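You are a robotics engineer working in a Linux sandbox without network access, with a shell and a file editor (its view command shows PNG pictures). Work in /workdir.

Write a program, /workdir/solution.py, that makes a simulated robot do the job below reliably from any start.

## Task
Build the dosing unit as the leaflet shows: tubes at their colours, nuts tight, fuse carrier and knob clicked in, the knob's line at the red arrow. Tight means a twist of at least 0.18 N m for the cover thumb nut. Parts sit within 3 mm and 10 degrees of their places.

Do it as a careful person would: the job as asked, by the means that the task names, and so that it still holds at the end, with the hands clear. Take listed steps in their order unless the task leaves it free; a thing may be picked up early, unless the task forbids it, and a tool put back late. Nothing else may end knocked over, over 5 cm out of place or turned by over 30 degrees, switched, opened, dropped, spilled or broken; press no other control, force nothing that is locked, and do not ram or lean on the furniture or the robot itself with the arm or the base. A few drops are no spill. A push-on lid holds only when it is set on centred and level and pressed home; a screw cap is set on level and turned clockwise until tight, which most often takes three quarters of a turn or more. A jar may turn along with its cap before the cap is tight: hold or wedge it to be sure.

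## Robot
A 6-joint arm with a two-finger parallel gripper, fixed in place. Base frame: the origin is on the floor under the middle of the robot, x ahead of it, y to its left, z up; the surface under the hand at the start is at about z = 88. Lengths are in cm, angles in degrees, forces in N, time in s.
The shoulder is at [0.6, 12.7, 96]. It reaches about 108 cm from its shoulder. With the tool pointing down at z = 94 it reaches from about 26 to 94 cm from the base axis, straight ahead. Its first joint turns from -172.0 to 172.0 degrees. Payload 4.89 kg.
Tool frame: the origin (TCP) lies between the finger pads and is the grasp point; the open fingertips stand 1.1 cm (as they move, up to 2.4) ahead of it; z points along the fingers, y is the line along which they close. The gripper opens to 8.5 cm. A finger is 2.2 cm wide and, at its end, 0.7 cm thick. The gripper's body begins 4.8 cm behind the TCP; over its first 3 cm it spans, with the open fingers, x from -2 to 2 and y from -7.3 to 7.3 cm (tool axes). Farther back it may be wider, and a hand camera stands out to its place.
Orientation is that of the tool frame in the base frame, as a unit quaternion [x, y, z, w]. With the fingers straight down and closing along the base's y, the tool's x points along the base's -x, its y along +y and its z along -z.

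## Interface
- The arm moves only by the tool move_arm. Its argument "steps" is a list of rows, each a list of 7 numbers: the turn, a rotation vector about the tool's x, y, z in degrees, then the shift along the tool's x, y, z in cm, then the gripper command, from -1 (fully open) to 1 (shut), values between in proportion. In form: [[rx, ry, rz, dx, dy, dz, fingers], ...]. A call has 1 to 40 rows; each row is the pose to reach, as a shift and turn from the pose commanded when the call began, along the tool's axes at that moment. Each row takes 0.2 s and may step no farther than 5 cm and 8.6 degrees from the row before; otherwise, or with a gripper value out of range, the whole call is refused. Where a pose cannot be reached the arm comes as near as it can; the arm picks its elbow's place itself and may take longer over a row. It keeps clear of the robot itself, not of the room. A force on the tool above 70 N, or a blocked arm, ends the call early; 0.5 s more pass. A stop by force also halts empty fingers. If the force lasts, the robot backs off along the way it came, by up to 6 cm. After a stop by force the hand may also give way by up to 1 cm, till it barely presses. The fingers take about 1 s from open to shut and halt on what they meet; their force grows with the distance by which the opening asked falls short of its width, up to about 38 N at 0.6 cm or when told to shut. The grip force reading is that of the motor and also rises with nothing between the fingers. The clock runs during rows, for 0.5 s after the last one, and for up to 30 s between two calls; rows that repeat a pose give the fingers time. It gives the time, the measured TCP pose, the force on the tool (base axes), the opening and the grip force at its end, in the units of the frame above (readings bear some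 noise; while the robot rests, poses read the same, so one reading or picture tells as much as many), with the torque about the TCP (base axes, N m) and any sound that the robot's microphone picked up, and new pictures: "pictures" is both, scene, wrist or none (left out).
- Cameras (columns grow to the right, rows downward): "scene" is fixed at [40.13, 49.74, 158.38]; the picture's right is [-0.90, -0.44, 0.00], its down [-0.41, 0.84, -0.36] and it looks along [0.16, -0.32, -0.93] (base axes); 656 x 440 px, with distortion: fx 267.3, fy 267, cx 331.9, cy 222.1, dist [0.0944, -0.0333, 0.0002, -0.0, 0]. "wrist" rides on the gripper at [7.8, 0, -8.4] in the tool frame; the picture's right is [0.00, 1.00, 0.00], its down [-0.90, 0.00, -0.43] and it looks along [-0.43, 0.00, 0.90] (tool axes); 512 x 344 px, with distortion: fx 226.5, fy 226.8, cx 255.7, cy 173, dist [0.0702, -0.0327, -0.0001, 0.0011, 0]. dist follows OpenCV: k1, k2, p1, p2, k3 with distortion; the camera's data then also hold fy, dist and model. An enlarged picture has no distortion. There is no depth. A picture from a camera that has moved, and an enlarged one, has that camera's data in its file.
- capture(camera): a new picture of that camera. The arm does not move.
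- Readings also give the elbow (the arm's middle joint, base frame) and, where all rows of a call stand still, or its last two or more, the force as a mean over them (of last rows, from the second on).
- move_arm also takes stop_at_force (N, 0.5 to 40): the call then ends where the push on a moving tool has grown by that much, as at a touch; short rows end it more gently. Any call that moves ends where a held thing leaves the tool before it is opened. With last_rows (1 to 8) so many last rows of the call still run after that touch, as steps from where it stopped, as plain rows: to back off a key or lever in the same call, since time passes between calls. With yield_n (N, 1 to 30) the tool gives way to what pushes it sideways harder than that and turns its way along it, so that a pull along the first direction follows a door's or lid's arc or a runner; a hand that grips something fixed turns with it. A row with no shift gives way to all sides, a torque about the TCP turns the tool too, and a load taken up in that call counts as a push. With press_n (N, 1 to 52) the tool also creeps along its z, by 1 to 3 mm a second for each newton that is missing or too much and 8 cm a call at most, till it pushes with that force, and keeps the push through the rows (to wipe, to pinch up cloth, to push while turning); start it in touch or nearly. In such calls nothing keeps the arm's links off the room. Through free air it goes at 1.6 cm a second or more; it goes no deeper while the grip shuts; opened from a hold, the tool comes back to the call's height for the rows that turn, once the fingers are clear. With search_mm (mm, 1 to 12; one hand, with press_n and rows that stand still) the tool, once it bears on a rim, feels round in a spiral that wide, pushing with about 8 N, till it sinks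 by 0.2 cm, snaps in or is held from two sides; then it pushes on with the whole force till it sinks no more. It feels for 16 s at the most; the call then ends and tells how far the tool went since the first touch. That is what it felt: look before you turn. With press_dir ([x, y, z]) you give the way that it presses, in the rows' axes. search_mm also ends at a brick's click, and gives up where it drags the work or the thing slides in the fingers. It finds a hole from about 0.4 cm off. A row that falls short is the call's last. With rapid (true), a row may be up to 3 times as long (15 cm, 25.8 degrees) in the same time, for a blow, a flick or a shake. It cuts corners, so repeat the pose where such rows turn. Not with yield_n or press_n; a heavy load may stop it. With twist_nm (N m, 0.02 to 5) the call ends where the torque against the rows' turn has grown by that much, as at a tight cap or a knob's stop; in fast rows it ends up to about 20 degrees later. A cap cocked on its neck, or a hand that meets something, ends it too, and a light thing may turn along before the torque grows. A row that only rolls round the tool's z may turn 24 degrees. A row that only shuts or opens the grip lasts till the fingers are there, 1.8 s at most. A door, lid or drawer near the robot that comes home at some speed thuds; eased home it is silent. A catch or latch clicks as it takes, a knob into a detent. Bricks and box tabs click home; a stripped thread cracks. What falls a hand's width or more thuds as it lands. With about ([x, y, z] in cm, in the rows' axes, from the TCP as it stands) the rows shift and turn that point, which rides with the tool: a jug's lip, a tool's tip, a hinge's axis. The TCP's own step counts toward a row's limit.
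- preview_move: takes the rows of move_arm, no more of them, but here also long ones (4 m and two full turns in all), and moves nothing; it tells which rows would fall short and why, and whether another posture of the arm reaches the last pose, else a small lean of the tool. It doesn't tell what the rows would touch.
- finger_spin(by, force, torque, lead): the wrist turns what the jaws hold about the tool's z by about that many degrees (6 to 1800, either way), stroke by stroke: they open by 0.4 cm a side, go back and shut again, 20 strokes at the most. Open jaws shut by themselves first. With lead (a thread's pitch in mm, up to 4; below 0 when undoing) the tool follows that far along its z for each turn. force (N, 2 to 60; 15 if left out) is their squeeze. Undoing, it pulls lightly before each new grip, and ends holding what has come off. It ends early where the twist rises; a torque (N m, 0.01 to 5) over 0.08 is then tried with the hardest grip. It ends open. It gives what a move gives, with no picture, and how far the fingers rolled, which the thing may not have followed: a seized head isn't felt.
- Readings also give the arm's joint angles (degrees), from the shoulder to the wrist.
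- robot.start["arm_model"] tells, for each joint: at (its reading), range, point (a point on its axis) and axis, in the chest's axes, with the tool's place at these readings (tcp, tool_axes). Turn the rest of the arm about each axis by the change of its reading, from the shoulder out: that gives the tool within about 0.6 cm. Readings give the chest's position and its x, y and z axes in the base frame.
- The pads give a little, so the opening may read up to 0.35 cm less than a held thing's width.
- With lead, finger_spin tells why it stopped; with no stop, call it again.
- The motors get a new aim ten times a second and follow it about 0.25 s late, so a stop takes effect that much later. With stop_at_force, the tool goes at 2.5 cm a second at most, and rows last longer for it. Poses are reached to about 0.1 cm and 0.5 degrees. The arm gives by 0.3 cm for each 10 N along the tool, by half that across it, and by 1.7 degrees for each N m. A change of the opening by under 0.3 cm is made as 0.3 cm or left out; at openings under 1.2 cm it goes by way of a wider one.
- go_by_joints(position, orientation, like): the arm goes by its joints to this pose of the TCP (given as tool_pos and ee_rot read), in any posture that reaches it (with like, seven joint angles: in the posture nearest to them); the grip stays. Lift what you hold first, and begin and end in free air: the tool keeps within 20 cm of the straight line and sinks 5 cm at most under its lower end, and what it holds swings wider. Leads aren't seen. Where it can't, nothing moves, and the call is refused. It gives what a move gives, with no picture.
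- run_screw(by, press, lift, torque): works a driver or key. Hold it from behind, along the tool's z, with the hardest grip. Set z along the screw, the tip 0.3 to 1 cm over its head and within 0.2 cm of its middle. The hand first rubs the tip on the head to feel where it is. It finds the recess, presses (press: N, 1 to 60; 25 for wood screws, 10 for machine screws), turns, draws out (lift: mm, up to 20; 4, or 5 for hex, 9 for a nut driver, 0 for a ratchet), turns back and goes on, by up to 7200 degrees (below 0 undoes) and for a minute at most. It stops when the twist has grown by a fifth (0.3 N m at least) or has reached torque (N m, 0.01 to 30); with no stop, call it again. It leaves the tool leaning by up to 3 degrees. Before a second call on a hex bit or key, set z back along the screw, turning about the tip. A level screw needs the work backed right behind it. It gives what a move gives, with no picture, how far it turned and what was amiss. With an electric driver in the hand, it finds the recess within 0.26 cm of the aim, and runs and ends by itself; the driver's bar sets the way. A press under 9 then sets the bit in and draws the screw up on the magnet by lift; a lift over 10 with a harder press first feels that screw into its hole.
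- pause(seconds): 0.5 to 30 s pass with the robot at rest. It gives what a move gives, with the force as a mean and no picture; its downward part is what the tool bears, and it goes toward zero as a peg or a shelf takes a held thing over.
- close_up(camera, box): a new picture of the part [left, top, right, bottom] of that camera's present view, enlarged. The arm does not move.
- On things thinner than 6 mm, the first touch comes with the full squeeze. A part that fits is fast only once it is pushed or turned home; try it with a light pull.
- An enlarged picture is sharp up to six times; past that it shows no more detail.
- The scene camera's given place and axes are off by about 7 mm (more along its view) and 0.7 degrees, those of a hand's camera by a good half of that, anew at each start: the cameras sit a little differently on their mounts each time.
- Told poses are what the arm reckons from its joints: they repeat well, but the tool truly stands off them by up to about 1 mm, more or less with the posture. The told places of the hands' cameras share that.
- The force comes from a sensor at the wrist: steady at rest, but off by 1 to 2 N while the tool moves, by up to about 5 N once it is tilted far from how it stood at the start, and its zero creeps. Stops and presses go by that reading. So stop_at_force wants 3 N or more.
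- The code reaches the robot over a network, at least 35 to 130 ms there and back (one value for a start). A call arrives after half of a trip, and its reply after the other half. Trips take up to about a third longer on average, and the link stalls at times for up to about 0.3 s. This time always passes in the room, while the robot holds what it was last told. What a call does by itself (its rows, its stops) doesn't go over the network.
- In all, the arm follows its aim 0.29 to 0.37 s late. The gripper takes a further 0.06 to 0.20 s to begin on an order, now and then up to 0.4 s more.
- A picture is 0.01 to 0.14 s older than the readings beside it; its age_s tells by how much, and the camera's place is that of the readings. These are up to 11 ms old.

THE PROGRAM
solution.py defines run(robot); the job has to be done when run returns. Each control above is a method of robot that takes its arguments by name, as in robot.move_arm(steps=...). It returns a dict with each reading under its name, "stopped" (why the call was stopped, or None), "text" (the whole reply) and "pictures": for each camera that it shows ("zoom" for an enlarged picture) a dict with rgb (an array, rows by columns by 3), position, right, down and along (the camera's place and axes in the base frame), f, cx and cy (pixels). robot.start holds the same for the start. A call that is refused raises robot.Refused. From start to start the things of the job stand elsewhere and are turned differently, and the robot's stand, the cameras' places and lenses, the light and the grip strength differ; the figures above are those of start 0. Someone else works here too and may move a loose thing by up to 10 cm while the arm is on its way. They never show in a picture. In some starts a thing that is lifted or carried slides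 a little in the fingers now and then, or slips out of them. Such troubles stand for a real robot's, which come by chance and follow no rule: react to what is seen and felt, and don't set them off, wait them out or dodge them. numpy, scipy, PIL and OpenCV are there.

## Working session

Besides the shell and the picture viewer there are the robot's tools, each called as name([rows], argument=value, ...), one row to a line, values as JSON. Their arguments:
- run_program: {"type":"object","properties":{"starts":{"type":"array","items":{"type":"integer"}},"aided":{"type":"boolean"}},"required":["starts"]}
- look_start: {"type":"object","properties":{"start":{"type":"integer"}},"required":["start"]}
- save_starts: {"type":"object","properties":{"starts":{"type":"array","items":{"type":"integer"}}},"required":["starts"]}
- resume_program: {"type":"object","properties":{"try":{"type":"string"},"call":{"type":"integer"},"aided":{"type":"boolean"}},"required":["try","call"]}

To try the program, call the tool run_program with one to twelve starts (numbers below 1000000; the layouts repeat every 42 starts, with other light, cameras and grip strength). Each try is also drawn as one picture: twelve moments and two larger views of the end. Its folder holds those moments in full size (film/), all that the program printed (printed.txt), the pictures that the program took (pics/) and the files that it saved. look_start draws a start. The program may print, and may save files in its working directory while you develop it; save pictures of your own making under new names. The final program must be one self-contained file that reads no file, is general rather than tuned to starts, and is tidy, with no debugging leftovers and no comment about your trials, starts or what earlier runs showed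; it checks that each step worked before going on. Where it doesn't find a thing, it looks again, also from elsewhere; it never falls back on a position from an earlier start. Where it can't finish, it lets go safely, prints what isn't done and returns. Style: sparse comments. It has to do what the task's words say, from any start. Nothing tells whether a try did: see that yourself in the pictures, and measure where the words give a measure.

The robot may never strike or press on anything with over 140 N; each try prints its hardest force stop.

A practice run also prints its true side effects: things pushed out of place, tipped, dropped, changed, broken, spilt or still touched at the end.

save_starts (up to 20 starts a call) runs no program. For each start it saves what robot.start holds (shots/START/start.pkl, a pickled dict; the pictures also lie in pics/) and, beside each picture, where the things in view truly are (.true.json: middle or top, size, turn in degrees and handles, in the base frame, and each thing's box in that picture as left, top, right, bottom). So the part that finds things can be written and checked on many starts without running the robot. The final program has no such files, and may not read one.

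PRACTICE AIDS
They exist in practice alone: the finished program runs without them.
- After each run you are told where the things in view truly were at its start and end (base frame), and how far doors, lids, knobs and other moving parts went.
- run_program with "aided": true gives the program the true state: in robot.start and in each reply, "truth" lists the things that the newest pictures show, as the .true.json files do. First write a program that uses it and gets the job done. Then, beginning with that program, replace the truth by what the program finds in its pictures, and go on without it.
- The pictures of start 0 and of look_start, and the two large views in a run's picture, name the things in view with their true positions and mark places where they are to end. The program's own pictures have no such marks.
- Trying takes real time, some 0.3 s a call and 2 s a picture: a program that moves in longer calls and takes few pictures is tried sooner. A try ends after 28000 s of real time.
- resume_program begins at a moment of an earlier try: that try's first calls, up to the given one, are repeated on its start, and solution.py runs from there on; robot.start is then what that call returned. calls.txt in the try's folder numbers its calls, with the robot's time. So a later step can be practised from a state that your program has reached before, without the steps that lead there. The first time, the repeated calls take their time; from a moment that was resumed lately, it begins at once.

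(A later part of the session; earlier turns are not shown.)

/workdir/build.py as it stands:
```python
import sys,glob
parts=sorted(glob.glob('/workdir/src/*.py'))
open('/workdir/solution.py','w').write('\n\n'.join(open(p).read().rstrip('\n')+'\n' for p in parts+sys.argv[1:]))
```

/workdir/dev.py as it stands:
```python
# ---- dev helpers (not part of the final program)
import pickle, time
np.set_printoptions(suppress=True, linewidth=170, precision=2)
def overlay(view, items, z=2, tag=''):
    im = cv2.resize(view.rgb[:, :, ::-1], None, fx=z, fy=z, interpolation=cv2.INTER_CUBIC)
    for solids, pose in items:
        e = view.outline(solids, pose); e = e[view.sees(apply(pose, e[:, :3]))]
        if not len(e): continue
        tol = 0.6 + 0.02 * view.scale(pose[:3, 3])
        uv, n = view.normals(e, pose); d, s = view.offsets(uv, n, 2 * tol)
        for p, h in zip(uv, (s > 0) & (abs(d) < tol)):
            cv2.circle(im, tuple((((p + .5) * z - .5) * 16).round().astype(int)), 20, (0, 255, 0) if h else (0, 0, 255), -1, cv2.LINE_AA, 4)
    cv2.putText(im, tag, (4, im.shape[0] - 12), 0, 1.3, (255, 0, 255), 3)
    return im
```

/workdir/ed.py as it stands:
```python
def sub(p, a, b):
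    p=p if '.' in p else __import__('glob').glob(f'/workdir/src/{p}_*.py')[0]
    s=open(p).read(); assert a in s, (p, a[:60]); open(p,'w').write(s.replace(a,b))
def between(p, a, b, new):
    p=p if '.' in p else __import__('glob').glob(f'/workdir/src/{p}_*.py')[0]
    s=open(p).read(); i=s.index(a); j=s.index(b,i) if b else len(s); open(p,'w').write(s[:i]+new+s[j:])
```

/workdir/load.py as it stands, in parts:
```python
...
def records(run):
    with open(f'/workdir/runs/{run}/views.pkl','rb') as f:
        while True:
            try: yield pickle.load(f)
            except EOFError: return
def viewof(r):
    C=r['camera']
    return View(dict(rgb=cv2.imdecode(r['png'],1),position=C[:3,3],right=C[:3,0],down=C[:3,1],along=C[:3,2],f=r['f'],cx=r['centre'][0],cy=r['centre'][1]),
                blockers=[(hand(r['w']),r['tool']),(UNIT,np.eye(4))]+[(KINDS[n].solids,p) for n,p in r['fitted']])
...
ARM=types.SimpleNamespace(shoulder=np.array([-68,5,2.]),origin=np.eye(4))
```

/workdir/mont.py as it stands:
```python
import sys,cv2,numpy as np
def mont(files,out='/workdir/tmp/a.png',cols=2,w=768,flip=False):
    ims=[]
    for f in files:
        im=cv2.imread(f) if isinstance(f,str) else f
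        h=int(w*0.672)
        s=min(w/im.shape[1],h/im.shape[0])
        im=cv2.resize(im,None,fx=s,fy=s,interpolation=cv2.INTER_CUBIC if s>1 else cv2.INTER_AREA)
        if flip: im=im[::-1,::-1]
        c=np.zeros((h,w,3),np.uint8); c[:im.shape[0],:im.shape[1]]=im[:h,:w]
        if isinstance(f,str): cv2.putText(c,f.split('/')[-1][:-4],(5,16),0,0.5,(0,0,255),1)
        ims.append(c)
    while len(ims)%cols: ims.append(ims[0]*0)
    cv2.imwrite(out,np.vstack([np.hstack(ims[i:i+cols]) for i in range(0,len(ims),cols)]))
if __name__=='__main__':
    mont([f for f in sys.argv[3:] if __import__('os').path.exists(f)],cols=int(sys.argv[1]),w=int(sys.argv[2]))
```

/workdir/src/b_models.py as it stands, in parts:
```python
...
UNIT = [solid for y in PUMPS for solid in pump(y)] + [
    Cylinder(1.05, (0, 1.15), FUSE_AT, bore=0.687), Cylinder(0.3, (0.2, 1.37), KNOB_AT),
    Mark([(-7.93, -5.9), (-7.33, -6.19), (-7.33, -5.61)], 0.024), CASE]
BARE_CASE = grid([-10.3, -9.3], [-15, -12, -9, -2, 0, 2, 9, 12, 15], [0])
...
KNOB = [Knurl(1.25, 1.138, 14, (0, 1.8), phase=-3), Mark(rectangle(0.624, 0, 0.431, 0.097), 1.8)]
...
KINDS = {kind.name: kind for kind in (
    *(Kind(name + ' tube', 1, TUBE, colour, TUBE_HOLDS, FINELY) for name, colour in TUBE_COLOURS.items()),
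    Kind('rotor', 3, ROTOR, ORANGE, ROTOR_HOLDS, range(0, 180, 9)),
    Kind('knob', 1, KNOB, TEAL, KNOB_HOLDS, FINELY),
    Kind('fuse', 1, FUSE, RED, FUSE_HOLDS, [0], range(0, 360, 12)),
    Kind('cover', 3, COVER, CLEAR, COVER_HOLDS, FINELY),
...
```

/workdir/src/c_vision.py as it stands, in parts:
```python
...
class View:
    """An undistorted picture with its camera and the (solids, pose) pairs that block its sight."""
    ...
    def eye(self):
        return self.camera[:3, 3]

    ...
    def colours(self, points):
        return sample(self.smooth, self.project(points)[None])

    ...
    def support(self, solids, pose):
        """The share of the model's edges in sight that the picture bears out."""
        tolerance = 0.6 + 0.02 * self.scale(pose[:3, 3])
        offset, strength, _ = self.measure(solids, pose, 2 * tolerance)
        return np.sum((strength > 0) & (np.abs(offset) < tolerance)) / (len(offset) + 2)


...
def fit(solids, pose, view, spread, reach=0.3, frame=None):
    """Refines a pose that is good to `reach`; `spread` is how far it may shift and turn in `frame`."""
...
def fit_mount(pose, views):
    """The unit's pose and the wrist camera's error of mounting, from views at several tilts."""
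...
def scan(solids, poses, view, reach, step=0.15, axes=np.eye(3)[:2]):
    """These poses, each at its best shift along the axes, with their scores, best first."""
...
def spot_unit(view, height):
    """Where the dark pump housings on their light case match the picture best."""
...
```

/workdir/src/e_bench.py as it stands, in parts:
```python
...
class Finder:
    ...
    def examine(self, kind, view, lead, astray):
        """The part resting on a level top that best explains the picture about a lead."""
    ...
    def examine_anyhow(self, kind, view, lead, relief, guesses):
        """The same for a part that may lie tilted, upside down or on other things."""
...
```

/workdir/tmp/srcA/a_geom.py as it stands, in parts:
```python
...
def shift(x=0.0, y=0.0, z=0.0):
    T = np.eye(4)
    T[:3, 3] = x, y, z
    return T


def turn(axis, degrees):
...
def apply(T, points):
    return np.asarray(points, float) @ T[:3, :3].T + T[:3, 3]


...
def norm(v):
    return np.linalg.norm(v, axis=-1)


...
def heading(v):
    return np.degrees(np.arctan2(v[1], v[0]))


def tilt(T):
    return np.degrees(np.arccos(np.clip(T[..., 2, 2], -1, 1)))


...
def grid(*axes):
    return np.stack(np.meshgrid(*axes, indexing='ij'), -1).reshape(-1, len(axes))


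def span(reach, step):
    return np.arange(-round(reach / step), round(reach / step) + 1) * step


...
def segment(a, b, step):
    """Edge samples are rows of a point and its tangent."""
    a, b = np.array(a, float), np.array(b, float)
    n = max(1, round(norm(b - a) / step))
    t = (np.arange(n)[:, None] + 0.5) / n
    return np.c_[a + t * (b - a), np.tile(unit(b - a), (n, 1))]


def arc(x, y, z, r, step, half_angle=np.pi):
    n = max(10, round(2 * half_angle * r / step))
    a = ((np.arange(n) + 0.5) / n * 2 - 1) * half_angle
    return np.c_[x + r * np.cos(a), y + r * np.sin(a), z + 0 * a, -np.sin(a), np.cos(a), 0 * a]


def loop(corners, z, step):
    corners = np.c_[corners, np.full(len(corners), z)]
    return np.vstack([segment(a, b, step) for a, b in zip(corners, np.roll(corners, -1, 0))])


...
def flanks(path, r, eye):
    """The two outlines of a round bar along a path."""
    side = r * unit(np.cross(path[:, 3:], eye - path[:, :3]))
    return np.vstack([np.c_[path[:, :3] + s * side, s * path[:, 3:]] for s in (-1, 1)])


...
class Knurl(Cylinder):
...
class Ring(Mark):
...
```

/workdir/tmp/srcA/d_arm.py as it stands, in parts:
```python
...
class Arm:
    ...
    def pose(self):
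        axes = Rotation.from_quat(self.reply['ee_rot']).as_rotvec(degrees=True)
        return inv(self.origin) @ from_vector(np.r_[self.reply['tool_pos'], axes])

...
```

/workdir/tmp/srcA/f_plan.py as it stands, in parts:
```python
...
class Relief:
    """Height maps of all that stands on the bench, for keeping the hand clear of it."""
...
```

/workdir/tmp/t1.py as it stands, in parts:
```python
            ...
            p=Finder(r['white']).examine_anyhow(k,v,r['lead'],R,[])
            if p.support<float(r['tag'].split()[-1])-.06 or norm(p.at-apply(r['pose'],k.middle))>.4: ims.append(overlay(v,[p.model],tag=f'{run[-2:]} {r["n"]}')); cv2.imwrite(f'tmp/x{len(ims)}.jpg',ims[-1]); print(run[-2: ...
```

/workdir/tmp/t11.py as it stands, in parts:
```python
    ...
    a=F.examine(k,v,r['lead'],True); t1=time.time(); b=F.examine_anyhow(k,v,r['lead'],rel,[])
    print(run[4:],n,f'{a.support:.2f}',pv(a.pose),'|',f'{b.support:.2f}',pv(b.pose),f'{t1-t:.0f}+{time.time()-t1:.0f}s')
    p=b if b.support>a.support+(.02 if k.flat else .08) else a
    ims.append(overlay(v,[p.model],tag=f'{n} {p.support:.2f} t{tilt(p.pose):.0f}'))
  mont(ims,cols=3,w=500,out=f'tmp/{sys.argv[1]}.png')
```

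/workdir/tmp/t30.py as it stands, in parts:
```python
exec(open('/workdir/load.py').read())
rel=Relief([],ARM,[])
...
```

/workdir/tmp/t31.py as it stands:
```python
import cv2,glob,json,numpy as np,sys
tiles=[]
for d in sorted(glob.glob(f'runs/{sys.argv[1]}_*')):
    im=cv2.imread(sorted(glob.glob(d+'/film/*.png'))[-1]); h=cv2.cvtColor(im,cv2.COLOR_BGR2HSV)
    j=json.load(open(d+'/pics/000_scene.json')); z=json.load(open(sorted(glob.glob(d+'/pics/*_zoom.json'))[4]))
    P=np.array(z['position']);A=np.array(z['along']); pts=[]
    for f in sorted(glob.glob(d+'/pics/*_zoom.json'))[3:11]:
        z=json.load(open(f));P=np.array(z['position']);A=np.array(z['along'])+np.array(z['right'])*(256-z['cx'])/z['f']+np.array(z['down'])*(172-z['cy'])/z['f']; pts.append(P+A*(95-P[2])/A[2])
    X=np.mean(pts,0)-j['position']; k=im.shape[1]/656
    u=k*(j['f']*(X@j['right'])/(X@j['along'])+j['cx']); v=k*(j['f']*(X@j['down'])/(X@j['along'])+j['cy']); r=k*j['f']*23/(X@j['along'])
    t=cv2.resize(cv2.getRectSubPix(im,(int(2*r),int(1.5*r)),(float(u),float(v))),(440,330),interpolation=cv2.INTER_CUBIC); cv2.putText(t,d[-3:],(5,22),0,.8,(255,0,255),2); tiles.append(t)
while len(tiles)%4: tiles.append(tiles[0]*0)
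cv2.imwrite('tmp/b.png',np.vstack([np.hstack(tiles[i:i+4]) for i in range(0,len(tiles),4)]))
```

View /workdir/tmp/a.png

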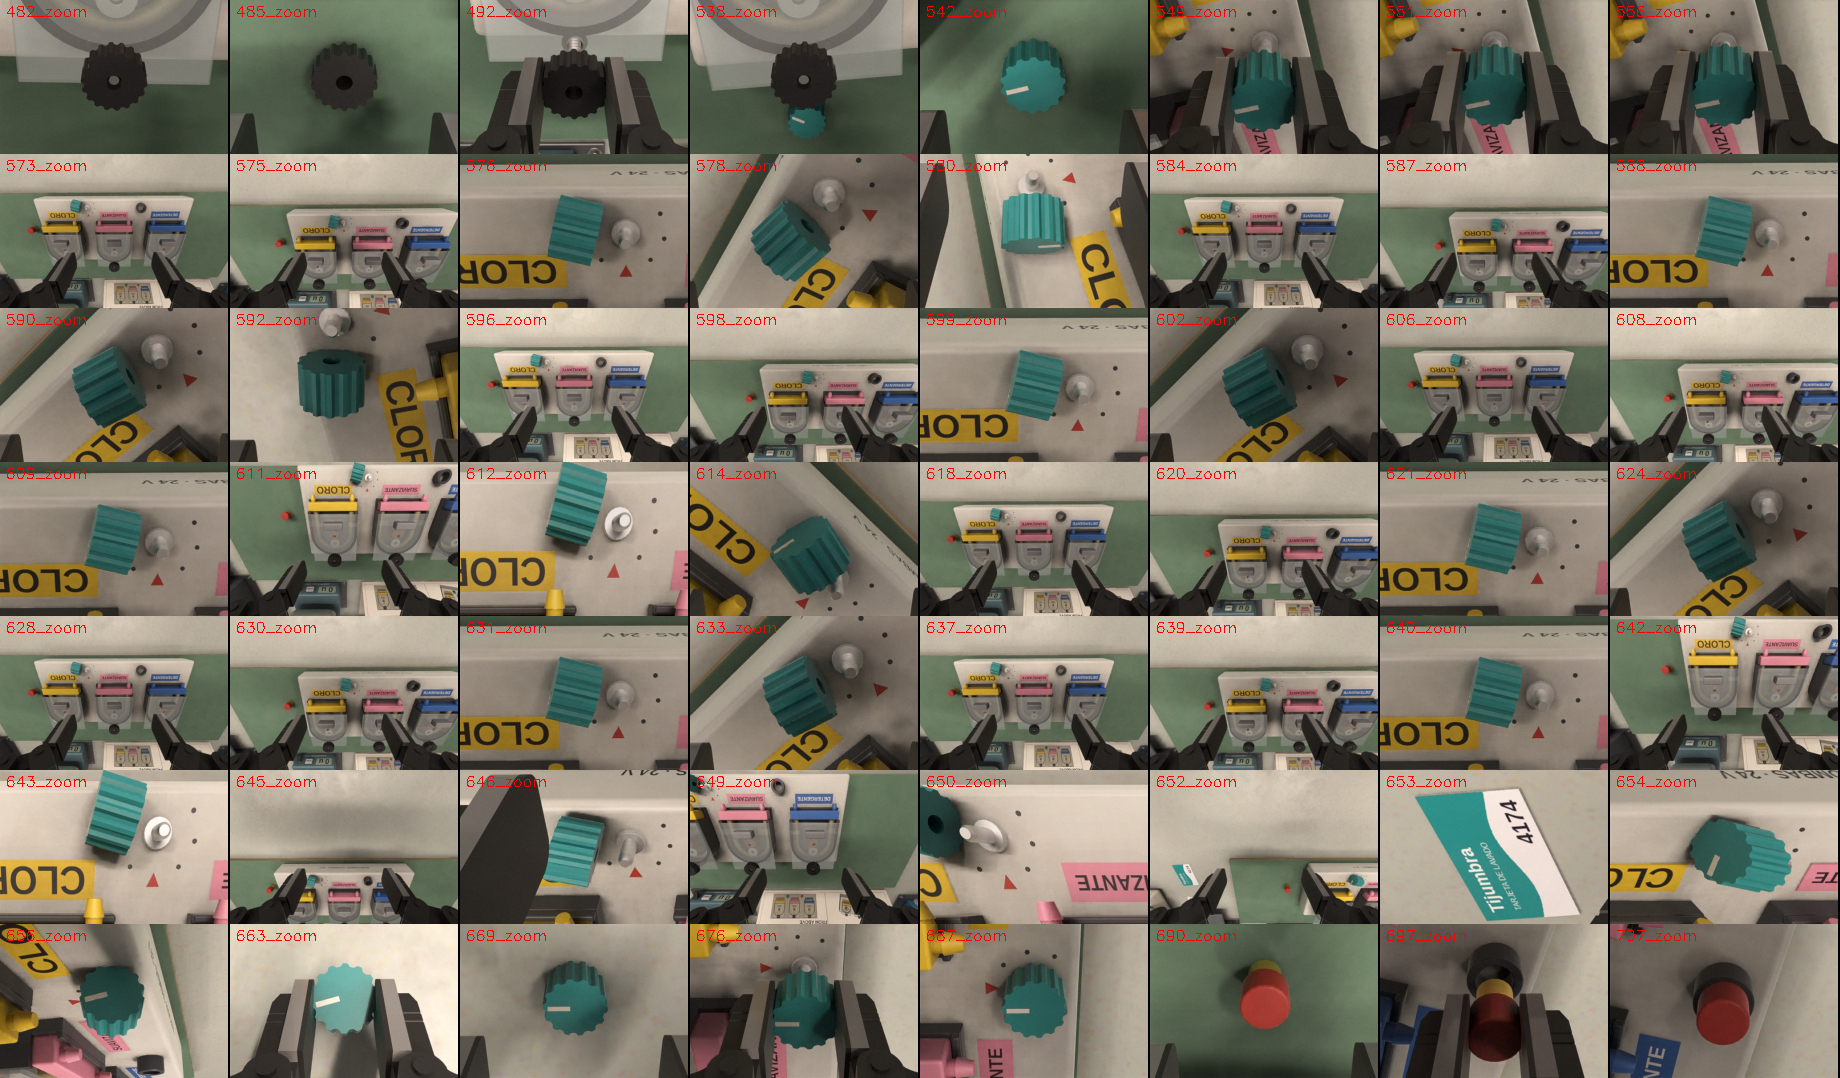

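View /workdir/tmp/b.png

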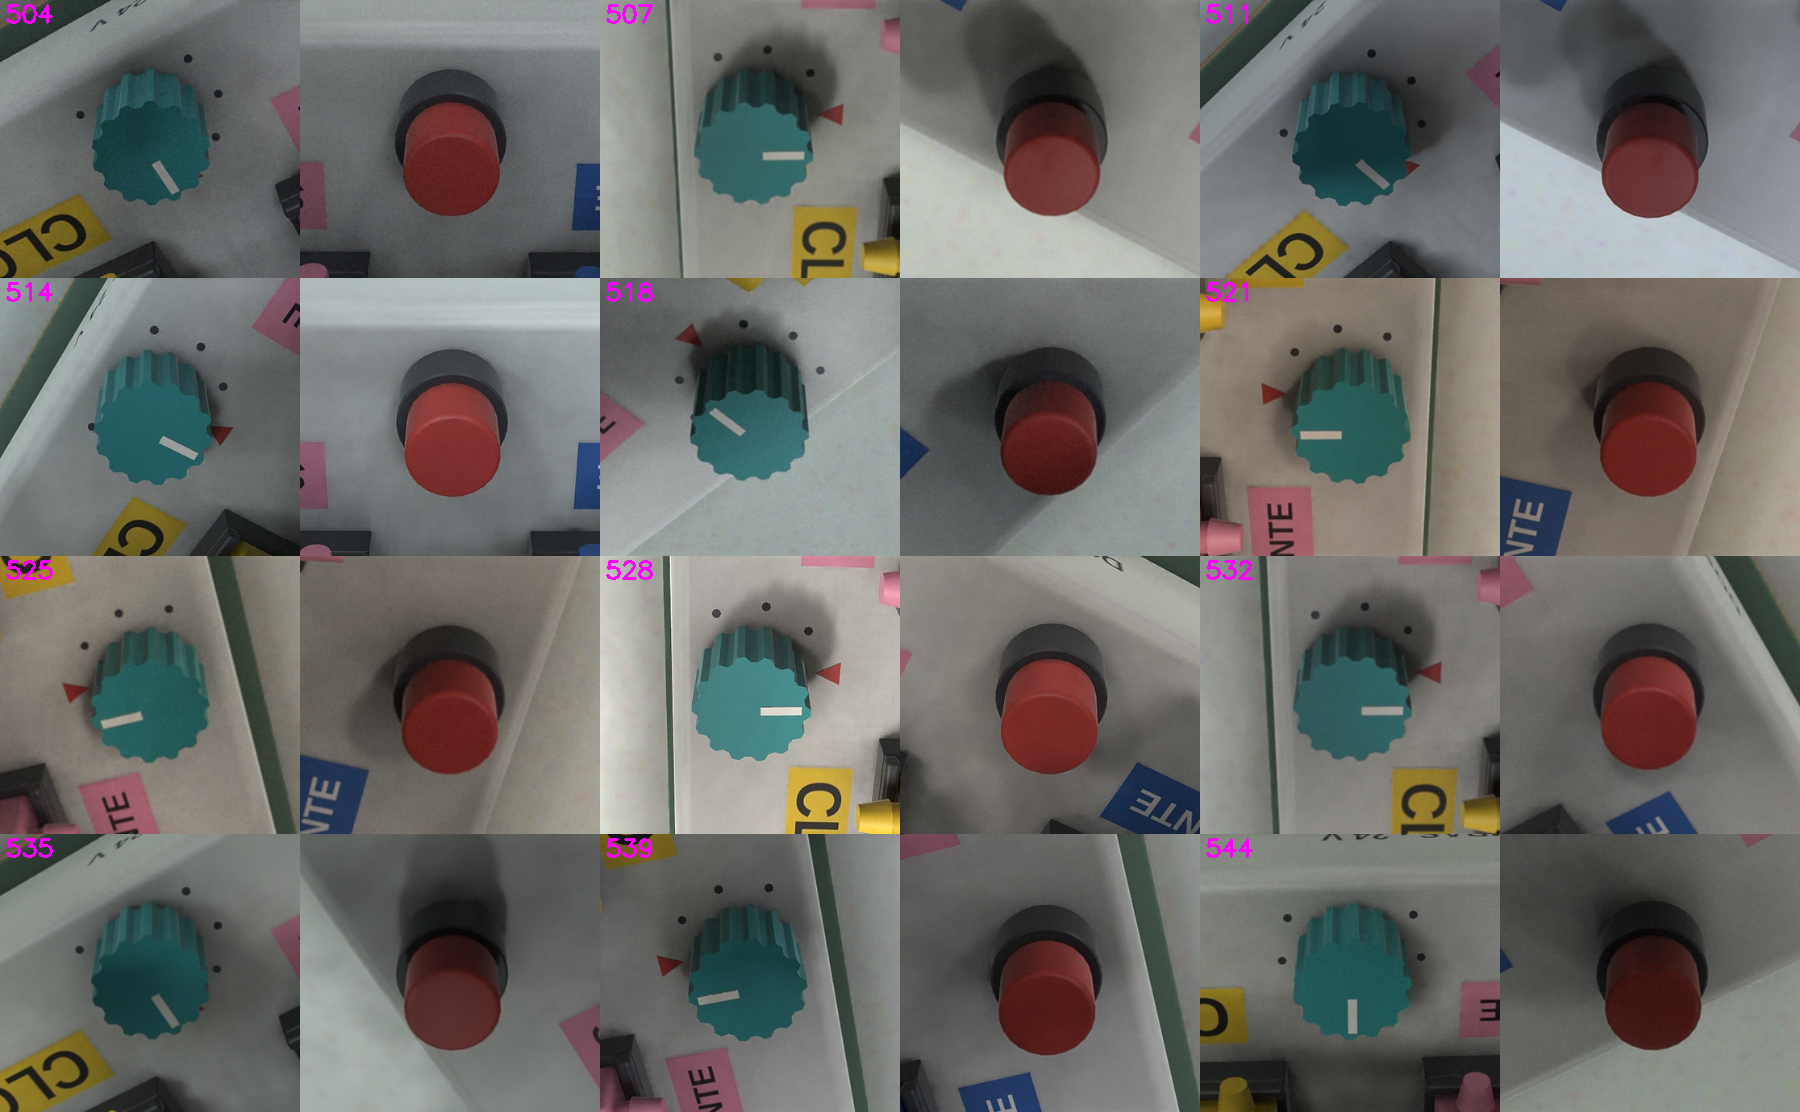

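```bash
cd /workdir && mkdir -p tmp/k521 && cp runs/033_start521/pics/0[0-2]*_zoom.* runs/033_start521/pics/{5[4-9],6}*_zoom.* tmp/k521/ && cat > tmp/e1.py <<'E'
exec(open('/workdir/ed.py').read())
sub('/workdir/hooks.py',"SKIP_TURN = True","SKIP_TURN = False")
sub('/workdir/hooks.py',"GO_ON = True","GO_ON = False")
sub('/workdir/hooks.py',"LAST = 3","LAST = 20")
E
python3 tmp/e1.py; python3 build.py dev.py hooks.py; python3 tmp/t31.py 033; cp tmp/b.png tmp/end033.png; cat tmp/k521/549_zoom.json; ls tmp/k521 | head -40 | tr '\n' ' '
```

```text
{"position": [57.16, -11.23, 107.43], "right": [-0.9663, 0.2572, -0.0061], "down": [0.23, 0.8742, 0.4277], "along": [0.1154, 0.4119, -0.904], "f": 710.6, "cx": 255.9, "cy": 31.0, "age_s": 0.022}002_zoom.json 002_zoom.png 003_zoom.json 003_zoom.png 005_zoom.json 005_zoom.png 008_zoom.json 008_zoom.png 009_zoom.json 009_zoom.png 011_zoom.json 011_zoom.png 012_zoom.json 012_zoom.png 015_zoom.json 015_zoom.png 016_zoom.json 016_zoom.png 018_zoom.json 018_zoom.png 019_zoom.json 019_zoom.png 020_zoom.json 020_zoom.png 023_zoom.json 023_zoom.png 024_zoom.json 024_zoom.png 025_zoom.json 025_zoom.png 026_zoom.json 026_zoom.png 028_zoom.json 028_zoom.png 029_zoom.json 029_zoom.png 542_zoom.json 542_zoom.png 549_zoom.json 549_zoom.png 
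```

run_program(starts=[507,514])

```text
start 507: the program ran to its end; ended at 1023 s after 534 calls; force stops 0; side effects: none; picture: runs/034_start507/film.png
truly, at the start (base frame, cm): pump rotor middle [55.5, 62.6, 90.2], turned 25.0 degrees; pump roller middle [31.6, 52.5, 90.0], turned -45.0 degrees; pump roller middle [35.1, 56.1, 90.0], turned -45.0 degrees; detergent tube cartridge middle [40.2, 77.1, 90.0], turned -135.0 degrees; pump cover middle [59.8, 12.2, 89.5], turned 67.0 degrees; pump rotor middle [57.9, 56.2, 90.2], turned -137.0 degrees; pump roller middle [60.3, 51.1, 90.0], turned -24.0 degrees; pump roller middle [52.1, 67.4, 90.0], turned 81.0 degrees; softener tube cartridge middle [24.7, 61.6, 90.0], turned -135.0 degrees; pump cover middle [81.5, 17.2, 90.0], turned -180.0 degrees; pump rotor middle [65.7, 48.6, 90.2], turned 35.0 degrees; pump roller middle [43.5, 68.9, 90.0], turned 18.0 degrees; pump roller middle [51.7, 60.0, 90.0], turned -100.0 degrees; bleach tube cartridge middle [32.5, 69.4, 90.0], turned -135.0 degrees; pump cover middle [87.0, 29.3, 90.0], turned 45.0 degrees; cover thumb nut middle [70.7, 28.1, 89.9], turned 89.0 degrees
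truly, at the end (base frame, cm): pump rotor middle [45.7, 51.1, 95.1], turned -46.0 degrees; pump roller middle [44.4, 49.8, 95.3], turned -59.0 degrees; pump roller middle [61.2, 33.1, 95.3], turned -62.0 degrees; detergent tube cartridge middle [44.6, 50.0, 95.6], turned -45.0 degrees; pump cover middle [62.9, 34.9, 97.4], turned -45.0 degrees; pump rotor middle [62.4, 34.4, 95.1], turned 135.0 degrees; pump roller middle [55.4, 44.0, 95.3], turned 1.0 degrees; pump roller middle [47.0, 52.3, 95.3], turned 80.0 degrees; softener tube cartridge middle [52.9, 41.6, 95.6], turned -45.0 degrees; pump cover middle [54.6, 43.3, 97.4], turned -45.0 degrees; pump rotor middle [54.1, 42.8, 95.1], turned -46.0 degrees; pump roller middle [52.8, 41.5, 95.3], turned 2.0 degrees; pump roller middle [63.7, 35.6, 95.3], turned -88.0 degrees; bleach tube cartridge middle [61.3, 33.3, 95.6], turned -45.0 degrees; pump cover middle [46.2, 51.6, 97.4], turned -45.0 degrees; cover thumb nut middle [49.0, 54.3, 97.6], turned 105.0 degrees
DONE 20 0

start 514: the program ran to its end; ended at 996 s after 524 calls; force stops 1, the hardest at 70 N; side effects: none; picture: runs/034_start514/film.png
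truly, at the start (base frame, cm): pump rotor middle [72.0, -42.1, 90.2], turned -139.0 degrees; pump roller middle [70.6, -9.8, 90.0], turned -106.0 degrees; pump roller middle [77.3, -13.9, 90.0], turned -135.0 degrees; detergent tube cartridge middle [98.3, -19.0, 90.0], turned 135.0 degrees; pump cover middle [31.8, -50.6, 90.0], turned -152.0 degrees; pump rotor middle [80.6, -17.7, 90.2], turned -107.0 degrees; pump roller middle [87.6, -29.9, 90.0], turned -26.0 degrees; pump roller middle [84.4, -21.0, 90.0], turned -135.0 degrees; softener tube cartridge middle [82.8, -3.5, 90.0], turned 135.0 degrees; pump cover middle [44.3, -58.7, 90.0], turned -43.0 degrees; pump rotor middle [66.8, -45.2, 90.2], turned 68.0 degrees; pump roller middle [82.7, -28.0, 90.0], turned 68.0 degrees; pump roller middle [78.3, -32.4, 90.0], turned -64.0 degrees; bleach tube cartridge middle [90.6, -11.3, 90.0], turned 135.0 degrees; pump cover middle [55.0, -69.6, 90.0], turned 166.0 degrees; cover thumb nut middle [47.8, -50.9, 89.9], turned 90.0 degrees
truly, at the end (base frame, cm): pump rotor middle [64.0, -32.9, 95.1], turned -135.0 degrees; pump roller middle [54.3, -39.9, 95.3], turned -59.0 degrees; pump roller middle [62.7, -31.6, 95.3], turned -140.0 degrees; detergent tube cartridge middle [71.3, -23.4, 95.6], turned -135.0 degrees; pump cover middle [72.9, -25.1, 97.4], turned -135.0 degrees; pump rotor middle [72.3, -24.5, 95.1], turned -136.0 degrees; pump roller middle [73.6, -25.8, 95.3], turned -26.0 degrees; pump roller middle [65.3, -34.1, 95.3], turned -154.0 degrees; softener tube cartridge middle [62.9, -31.8, 95.6], turned -135.0 degrees; pump cover middle [64.5, -33.3, 97.4], turned -135.0 degrees; pump rotor middle [55.6, -41.2, 95.1], turned 44.0 degrees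; pump roller middle [71.1, -23.3, 95.3], turned 66.0 degrees; pump roller middle [56.9, -42.5, 95.3], turned -94.0 degrees; bleach tube cartridge middle [54.6, -40.1, 95.6], turned -135.0 degrees; pump cover middle [56.1, -41.7, 97.4], turned -135.0 degrees; cover thumb nut middle [67.2, -36.1, 97.6], turned 99.0 degrees
DONE 20 1
```

```bash
cd /workdir; ls runs/034_start514 | wc -l; grep "stopped" runs/034_start514/log.txt | grep -v "as much as was asked\|twist\|torque" | cut -c1-330; tail -1 runs/034_start514/log.txt; ls tmp/k521 | wc -l
```

```text
99
  #518 (14s) t988 steps=21 stop_a=30 [-9.36  5.87  4.87] y0 l0 j10 F[0.5, -0.8, 1.7] M0.03 w0.0 g21.0 heard: snap | stops so far: 1, the hardest at 70 N | stopped in row 20: the force on the tool passed its limit at 70 N (the readings are from after the stop)
END DONE 20 ['283:cover slid 0.7/0'] real 2218 cpu 80
138
```

```bash
cd /workdir && for r in 034_start514 034_start507; do grep -B4 -A1 "stop_a=30" runs/$r/log.txt | cut -c1-260; done; echo; grep -h "stop_a=\(18\|30\|40\)\|press_=52" runs/0[12]*/log.txt | sed -E 's/.*(stop_a=[0-9]+|press_=52) \[ *([-0-9.]+) +([-0-9.]+) +([-0-9.]+) *\].* F\[[-0-9.]+, [-0-9.]+, ([-0-9.]+)\](.*)/\1 \3 \4 \5 \6/' | awk '{k=($2>0)?"fuse":"knob"; s=($0~/snap/)?"snap":"none"; key=k" "$1" "s; a[key]=a[key]" "int($4)} END{for(k in a) print k":"a[k]}' | sort | cut -c1-300
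```

```text
  #481 (14s) t909 steps=6 stop_a=18 [-9.37 -5.9   3.  ] y-59 l1 j58 F[-0.1, 0.1, 2.3] M0.04 w2.37 g30.9 stopped in row 6: the force on the tool changed by as much as was asked
  #482 (4s) t910 steps=3 [-9.37 -5.89  2.9 ] y-59 l1 j58 F[-0.1, -0.3, 0.9] M0.03 w2.97 g0.1 
  #483 (1s) t912 steps=3 [-9.37 -5.88  6.87] y-59 l1 j58 F[0.0, -0.4, -0.1] M0.0 w2.99 g0.2 
  #484 (2s) t913 steps=4 [-9.37 -5.89  6.87] y-59 l0 j58 F[-0.4, -0.4, -0.3] M0.0 w0.0 g25.0 
  #485 (15s) t918 steps=20 stop_a=30 [-9.33 -5.88  4.25] y-59 l0 j58 F[0.1, -0.2, 3.2] M0.01 w0.0 g21.4 heard: snap | stopped in row 20: the force on the tool changed by as much as was asked
  #486 (4s) t919 steps=1 [-9.32 -5.98  7.31] y-59 l0 j58 F[0.7, -0.3, 0.5] M0.02 w0.0 g24.8 
--
  #514 (15s) t979 steps=11 stop_a=18 [-9.34  5.89  4.25] y0 l0 j10 F[0.4, -0.3, 0.7] M0.08 w1.68 g31.1 stopped in row 11: the force on the tool changed by as much as was asked
  #515 (5s) t980 steps=3 [-9.34  5.89  4.25] y0 l0 j10 F[0.4, -0.2, 0.7] M0.03 w2.23 g0.0 
  #516 (1s) t982 steps=3 [-9.35  5.87  8.24] y0 l0 j10 F[-0.4, 0.2, 0.1] M0.01 w2.23 g0.1 
  #517 (1s) t983 steps=4 [-9.35  5.88  7.36] y0 l0 j10 F[0.7, -0.4, 0.7] M0.02 w0.0 g25.6 
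  #518 (14s) t988 steps=21 stop_a=30 [-9.36  5.87  4.87] y0 l0 j10 F[0.5, -0.8, 1.7] M0.03 w0.0 g21.0 heard: snap | stops so far: 1, the hardest at 70 N | stopped in row 20: the force on the tool passed its limit at 70 N (the readings are from after the stop)
  #519 (4s) t989 steps=1 [-9.34  5.87  7.74] y0 l0 j10 F[0.1, -0.3, -0.3] M0.01 w0.0 g24.9 stops so far: 1, the hardest at 70 N
  #524 (14s) t1000 steps=10 stop_a=18 [-9.35  5.92  4.31] y-150 l0 j138 F[-0.2, 0.7, 0.3] M0.03 w1.68 g40.4 stopped in row 10: the force on the tool changed by as much as was asked
  #525 (4s) t1002 steps=3 [-9.35  5.92  4.31] y-150 l0 j138 F[-0.5, 0.3, 0.2] M0.02 w2.24 g0.1 
  #526 (1s) t1003 steps=3 [-9.4   5.91  8.32] y-150 l0 j138 F[0.2, 0.3, -0.5] M0.0 w2.24 g0.1 
  #527 (2s) t1005 steps=4 [-9.4   5.91  7.35] y-150 l0 j138 F[-0.6, 0.4, 0.3] M0.02 w0.0 g29.1 
  #528 (18s) t1010 steps=21 stop_a=30 [-9.4  5.9  4.9] y-150 l0 j138 F[0.5, 0.1, 0.5] M0.03 w0.0 g31.2 heard: snap | stopped in row 21: the force on the tool changed by as much as was asked
  #529 (5s) t1011 steps=1 [-9.44  5.83  7.75] y-150 l0 j138 F[0.2, -0.2, -0.1] M0.0 w0.0 g29.2 

fuse stop_a=18 none: 0 0 0 0 0 -5 0 1 1 1 1 0 0 0 0 0 -2 1 0 0 0 -1 0 0 0 0 0 0 0 0 0
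fuse stop_a=18 snap: 12 12 11 12 13 13 12 12 13
fuse stop_a=30 snap: 2 2 1 1 0 1 1 2 4 3 4 1 0 2 3 2 0 2 3 3 1 3 2 1 2 3 1 1 2 1 2
knob stop_a=18 none: 18 17 1 1 1 13 2 2 17 1 1 2 1 1 1 1 1 2 19 2 17 17 17 15
knob stop_a=18 snap: 0 16 15 1 2 17 15 15 0 1 2 1 16 16 13 15 0
knob stop_a=30 snap: 2 3 1 0 1 28 5 2 28 2 1 4 3 1 3 1 3 2 2 2 2 2 28 1
```

```bash
cd /workdir && export OMP_NUM_THREADS=1 OPENBLAS_NUM_THREADS=1 && rm -rf tmp/src_bak_ctx4 && cp -r src tmp/src_bak_ctx4 && cat > tmp/t33.py <<'E'
exec(open('/workdir/load.py').read())
import json,os
def pic(n):
    j=json.load(open(f'tmp/k521/{n:03d}_zoom.json')); j['rgb']=cv2.imread(f'tmp/k521/{n:03d}_zoom.png')[:,:,::-1].copy(); return j
if not os.path.exists('tmp/k521/cal.pkl'):
    view=View(pic(5)); guess=spot_unit(view,94)[1]
    guesses=[guess@turn('z',yaw)@shift(z=z) for yaw,z in grid(span(3,1),span(1,0.5))]
    guess=fit(UNIT,scan(UNIT,guesses,view,1.5,.25)[0][1],view,[1,1,1,.5,.5,2],.6)
    white=np.median(view.colours(apply(guess,BARE_CASE)),(0,1))
    guess=shift(*guess[:3,3])@turn('z',heading(guess[:,0]))
    pickle.dump((white,*fit_mount(guess,[View(pic(n)) for n in (8,9,11,12,15,16,18,19)])),open('tmp/k521/cal.pkl','wb'))
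white,O,M=pickle.load(open('tmp/k521/cal.pkl','rb'))
F=Finder(white);K=KINDS['knob']
def vw(n): return View(pic(n),O,M,[(UNIT,np.eye(4))])
if __name__=='__main__':
    rel=Relief([],ARM,[]); ims=[]
    for n in (576,578,580,592,602,612,614,624,646,654,656,643):
        v=vw(n); lead=np.array([-9.3,-7.8,1.2]); t=time.time()
        a=F.examine(K,v,lead,True); b=F.examine_anyhow(K,v,lead,rel,[])
        print(n,f'{a.support:.2f}',a.at,f'{tilt(a.pose):.0f} | {b.support:.2f}',b.at,b.pose[:3,2],f'{time.time()-t:.1f}s')
        p=b if b.support else a
        ims.append(cv2.resize(overlay(v,[p.model],tag=f'{n} {p.support:.2f}'),(440,296),interpolation=cv2.INTER_AREA))
    cv2.imwrite('tmp/a.png',np.vstack([np.hstack(ims[i:i+4]) for i in range(0,12,4)]))
E
timeout 500 python3 tmp/t33.py
```

```text
576 0.29 [-10.32  -7.96   1.15] 0 | 0.94 [-9.51 -8.25  0.12] [-0.25 -0.97 -0.  ] 2.8s
578 0.20 [-10.02  -7.81   1.15] 0 | 0.45 [-9.95 -8.19  1.09] [-0.28 -0.96  0.07] 3.1s
580 0.34 [-9.85 -7.49  1.15] 0 | 0.54 [-9.97 -8.1   1.06] [-0.25 -0.96 -0.09] 3.0s
592 0.29 [-9.91 -7.97  1.15] 0 | 0.50 [-9.88 -7.75  1.56] [-0.54  0.43  0.72] 3.1s
602 0.28 [-9.98 -7.86  1.15] 0 | 0.55 [-9.93 -8.21  1.02] [-0.28 -0.96  0.04] 3.1s
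612 0.33 [-9.26 -7.94  1.15] 0 | 0.35 [-9.32 -7.98  0.94] [-0.03 -0.4   0.92] 3.0s
614 0.26 [-9.73 -7.92  1.15] 0 | 0.48 [-9.92 -8.09  1.13] [-0.12 -0.94 -0.33] 3.2s
624 0.29 [-10.    -7.86   1.15] 0 | 0.55 [-9.93 -8.18  1.01] [-0.28 -0.96  0.04] 3.2s
646 0.28 [-10.15  -7.54   1.15] 0 | 0.00 [0.   0.   1.15] [0. 0. 1.] 2.6s
654 0.22 [-9.86 -7.45  1.15] 0 | 0.85 [-9.94 -7.62  1.22] [0.25 0.97 0.  ] 2.5s
656 0.09 [-9.69 -6.77  0.65] 180 | 0.88 [-9.97 -8.11  1.14] [-0.25 -0.97  0.  ] 3.0s
643 0.38 [-9.28 -7.92  1.15] 0 | 0.82 [-10.2   -7.95   0.06] [-0.26 -0.97 -0.04] 2.7s
```

View /workdir/tmp/a.png

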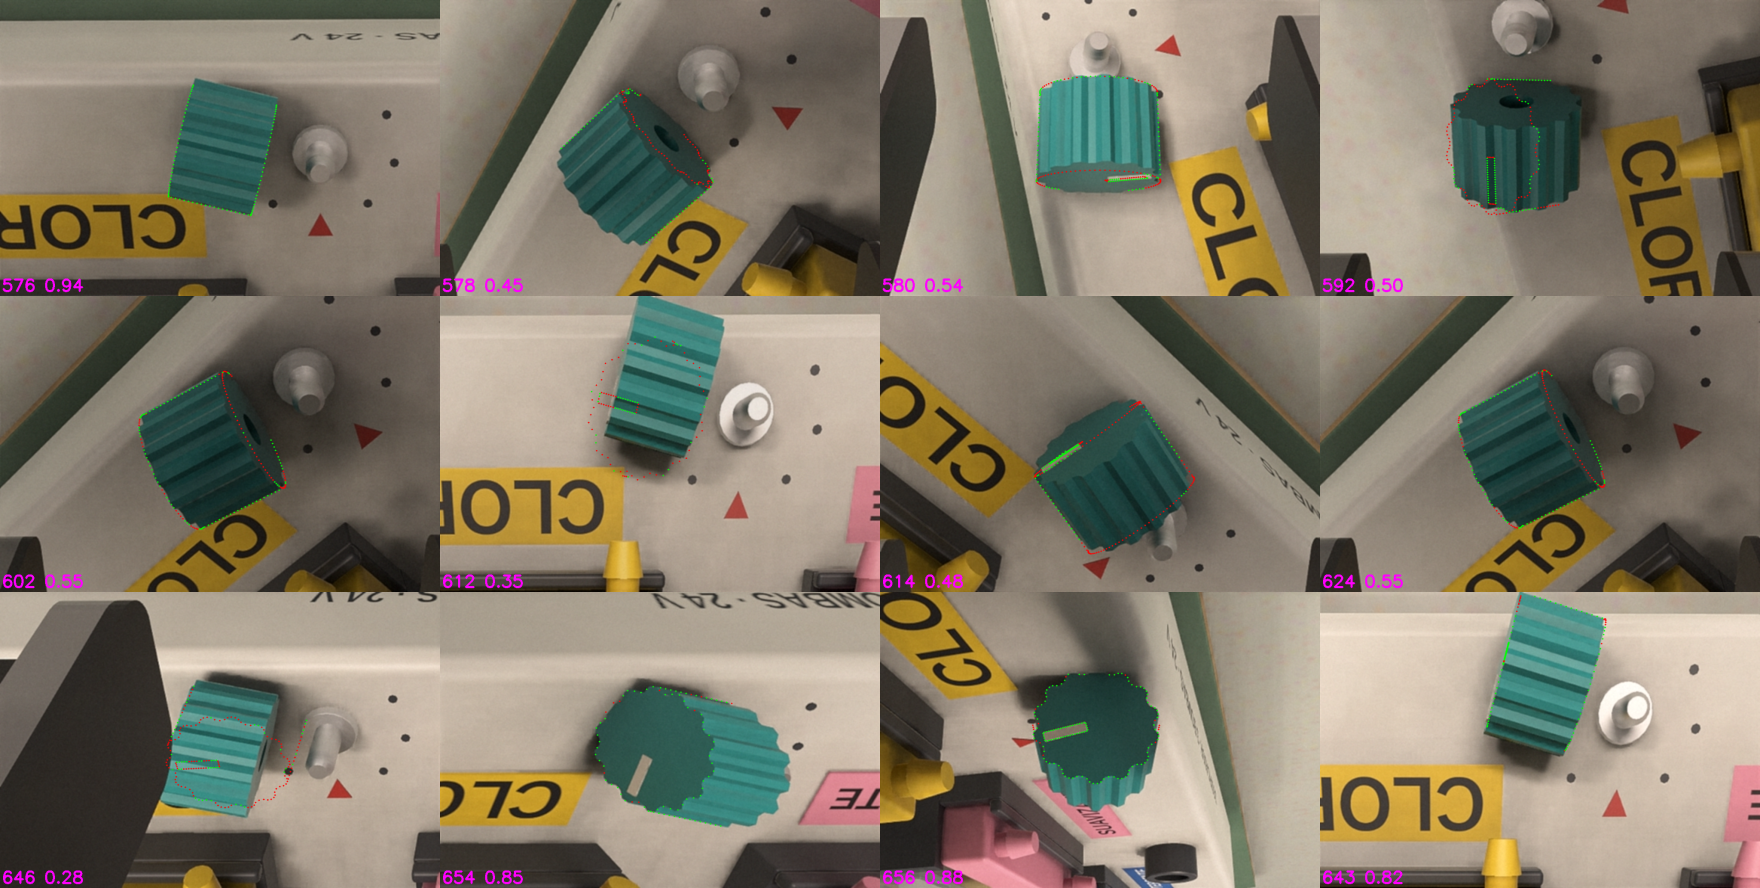

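```bash
cd /workdir && export OMP_NUM_THREADS=1 OPENBLAS_NUM_THREADS=1 && cat > tmp/e1.py <<'E'
exec(open('/workdir/ed.py').read())
between('a',"""        if abs(eye[2] - (low + high) / 2) < 0.25 * norm(eye):""","""        return np.vstack(out + [arc(0, 0, near""",
"""        near, far = (high, low) if eye[2] > low else (low, high)
        out = [loop(self.corners, near, step), flanks(segment((0, 0, low), (0, 0, high), step), self.r, eye)]
        if abs(eye[2] - near) < 0.45 * norm(eye):
            crests = self.corners[norm(self.corners) > self.r - 0.01]
            out += [loop(self.corners, far, step), *(segment((*at, low), (*at, high), 4 * step) for at in crests)]
""")
E
python3 tmp/e1.py; cat > tmp/t34.py <<'E'
__name__='x'; exec(open('/workdir/tmp/t33.py').read())
rel=Relief([],ARM,[]); lead=np.array([-9.9,-8.1,1.2])
P=F.examine_anyhow(K,vw(656),lead,rel,[]).pose
V=[vw(n) for n in (576,578,580,592,602,614,654,656)]
for low in (0,.05,.1,.15):
  for bore in (.3,.33,.36) if low==.1 else (.33,):
    S=[Knurl(1.25,1.138,14,(low,1.8),phase=-3),KNOB[1],Ring(bore,low)]
    Q=[fit(S,P,v,[.5,.5,.5,3,3,3],.15) for v in V]
    print(low,bore,np.array([v.support(S,q) for v,q in zip(V,Q)]),np.array([apply(q,K.middle)[2] for q in Q]))
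E
timeout 500 python3 tmp/t34.py
```

```text
0 0.33 [0.72 0.5  0.73 0.79 0.52 0.79 0.9  0.88] [1.06 1.1  1.15 1.14 1.12 1.17 1.21 1.14]
0.05 0.33 [0.91 0.82 0.71 0.81 0.81 0.8  0.92 0.88] [0.82 1.1  1.14 1.14 1.08 1.17 1.21 1.14]
0.1 0.3 [0.92 0.87 0.8  0.87 0.86 0.85 0.91 0.88] [1.18 1.15 1.16 1.16 1.16 1.17 1.21 1.14]
0.1 0.33 [0.92 0.87 0.8  0.88 0.86 0.85 0.91 0.88] [1.18 1.15 1.16 1.16 1.16 1.17 1.21 1.14]
0.1 0.36 [0.92 0.85 0.8  0.84 0.84 0.85 0.91 0.88] [1.18 1.15 1.16 1.16 1.15 1.17 1.21 1.14]
0.15 0.33 [0.7  0.81 0.72 0.82 0.78 0.81 0.91 0.88] [1.15 1.13 1.16 1.15 1.2  1.17 1.21 1.14]
```

```bash
cd /workdir && export OMP_NUM_THREADS=1 OPENBLAS_NUM_THREADS=1 && cat > tmp/t35.py <<'E'
exec(open('/workdir/load.py').read())
import os
K=KINDS['knob']; out={}
for d in sorted(glob.glob('runs/0[123]*/views.pkl')):
    try: R=[r for r in records(d.split('/')[1]) if r.get('kind')=='knob' and r['tag'][:2] in('ex','se','ho')]
    except Exception as e: continue
    for r in R:
        P=r['pose'] if 'pose' in r else r['tool']@r['after']
        if float(r['tag'].split()[1])<.75 or tilt(P)>5: continue
        v=viewof(r)
        if norm(v.eye-P[:3,3])>18: continue
        Q=fit(K.solids,P,v,[1,1,1,.1,.1,3],.15); out.setdefault(r['tag'][:2],[]).append(Q[2,3]-(P[2,3] if r['tag'][:2]!='se' else 0.2))
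for k,v in out.items(): print(k,len(v),np.percentile(v,[10,50,90]))
E
timeout 500 python3 tmp/t35.py; cat tmp/reg.py; ls tmp/reg | wc -l; ls tmp/reg | grep -c "knob\|nut"; ls tmp/reg | grep "knob\|nut" | head -5; ls tmp/reg_*
```

```text
ex 38 [-0.06 -0.05 -0.03]
ho 39 [-0.05 -0.03 -0.01]
se 32 [-0.17 -0.04 -0.01]
import sys
src,out,pat=sys.argv[1:4]
exec(open('/workdir/load.py').read().replace('/workdir/src/',f'/workdir/{src}/'))
import os
cv2.setNumThreads(1)
res={}
for f in sorted(glob.glob(f'/workdir/tmp/reg/{pat}.pkl')):
    r=pickle.load(open(f,'rb')); k=KINDS[r['kind']]; v=viewof(r)
    J=Job.__new__(Job); J.loose=[Part(KINDS[n],p) for n,p in r.get('loose',[]) if n!=k.name]; J.fitted=[Part(KINDS[n],p) for n,p in r['fitted']]
    J.failed=[]; J.sighted=[]; J.vacant=[]; J.finder=Finder(r['white'])
    def look(point,radius,blockers): v.blockers=v.blockers[:1]+list(blockers); return v
    J.arm=types.SimpleNamespace(shoulder=ARM.shoulder,origin=np.eye(4),look=look); t=time.time()
    p=J.inspect(k,r['lead'],True)
    res[os.path.basename(f)[:-4]]=(p.support,p.pose,time.time()-t) if p else (0,None,time.time()-t)
    pickle.dump(res,open(f'/workdir/tmp/{out}.pkl','wb'))
658
77
021_21_0512_nut.pkl
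022_147_0474_nut.pkl
023_173_0401_nut.pkl
023_173_0403_nut.pkl
023_173_0534_nut.pkl
tmp/reg_A.pkl
tmp/reg_B.pkl
tmp/reg_G.pkl
tmp/reg_G0.pkl
tmp/reg_M.pkl
tmp/reg_N.pkl
tmp/reg_N1.pkl
tmp/reg_N2.pkl
tmp/reg_old.out
tmp/reg_old.pkl
```

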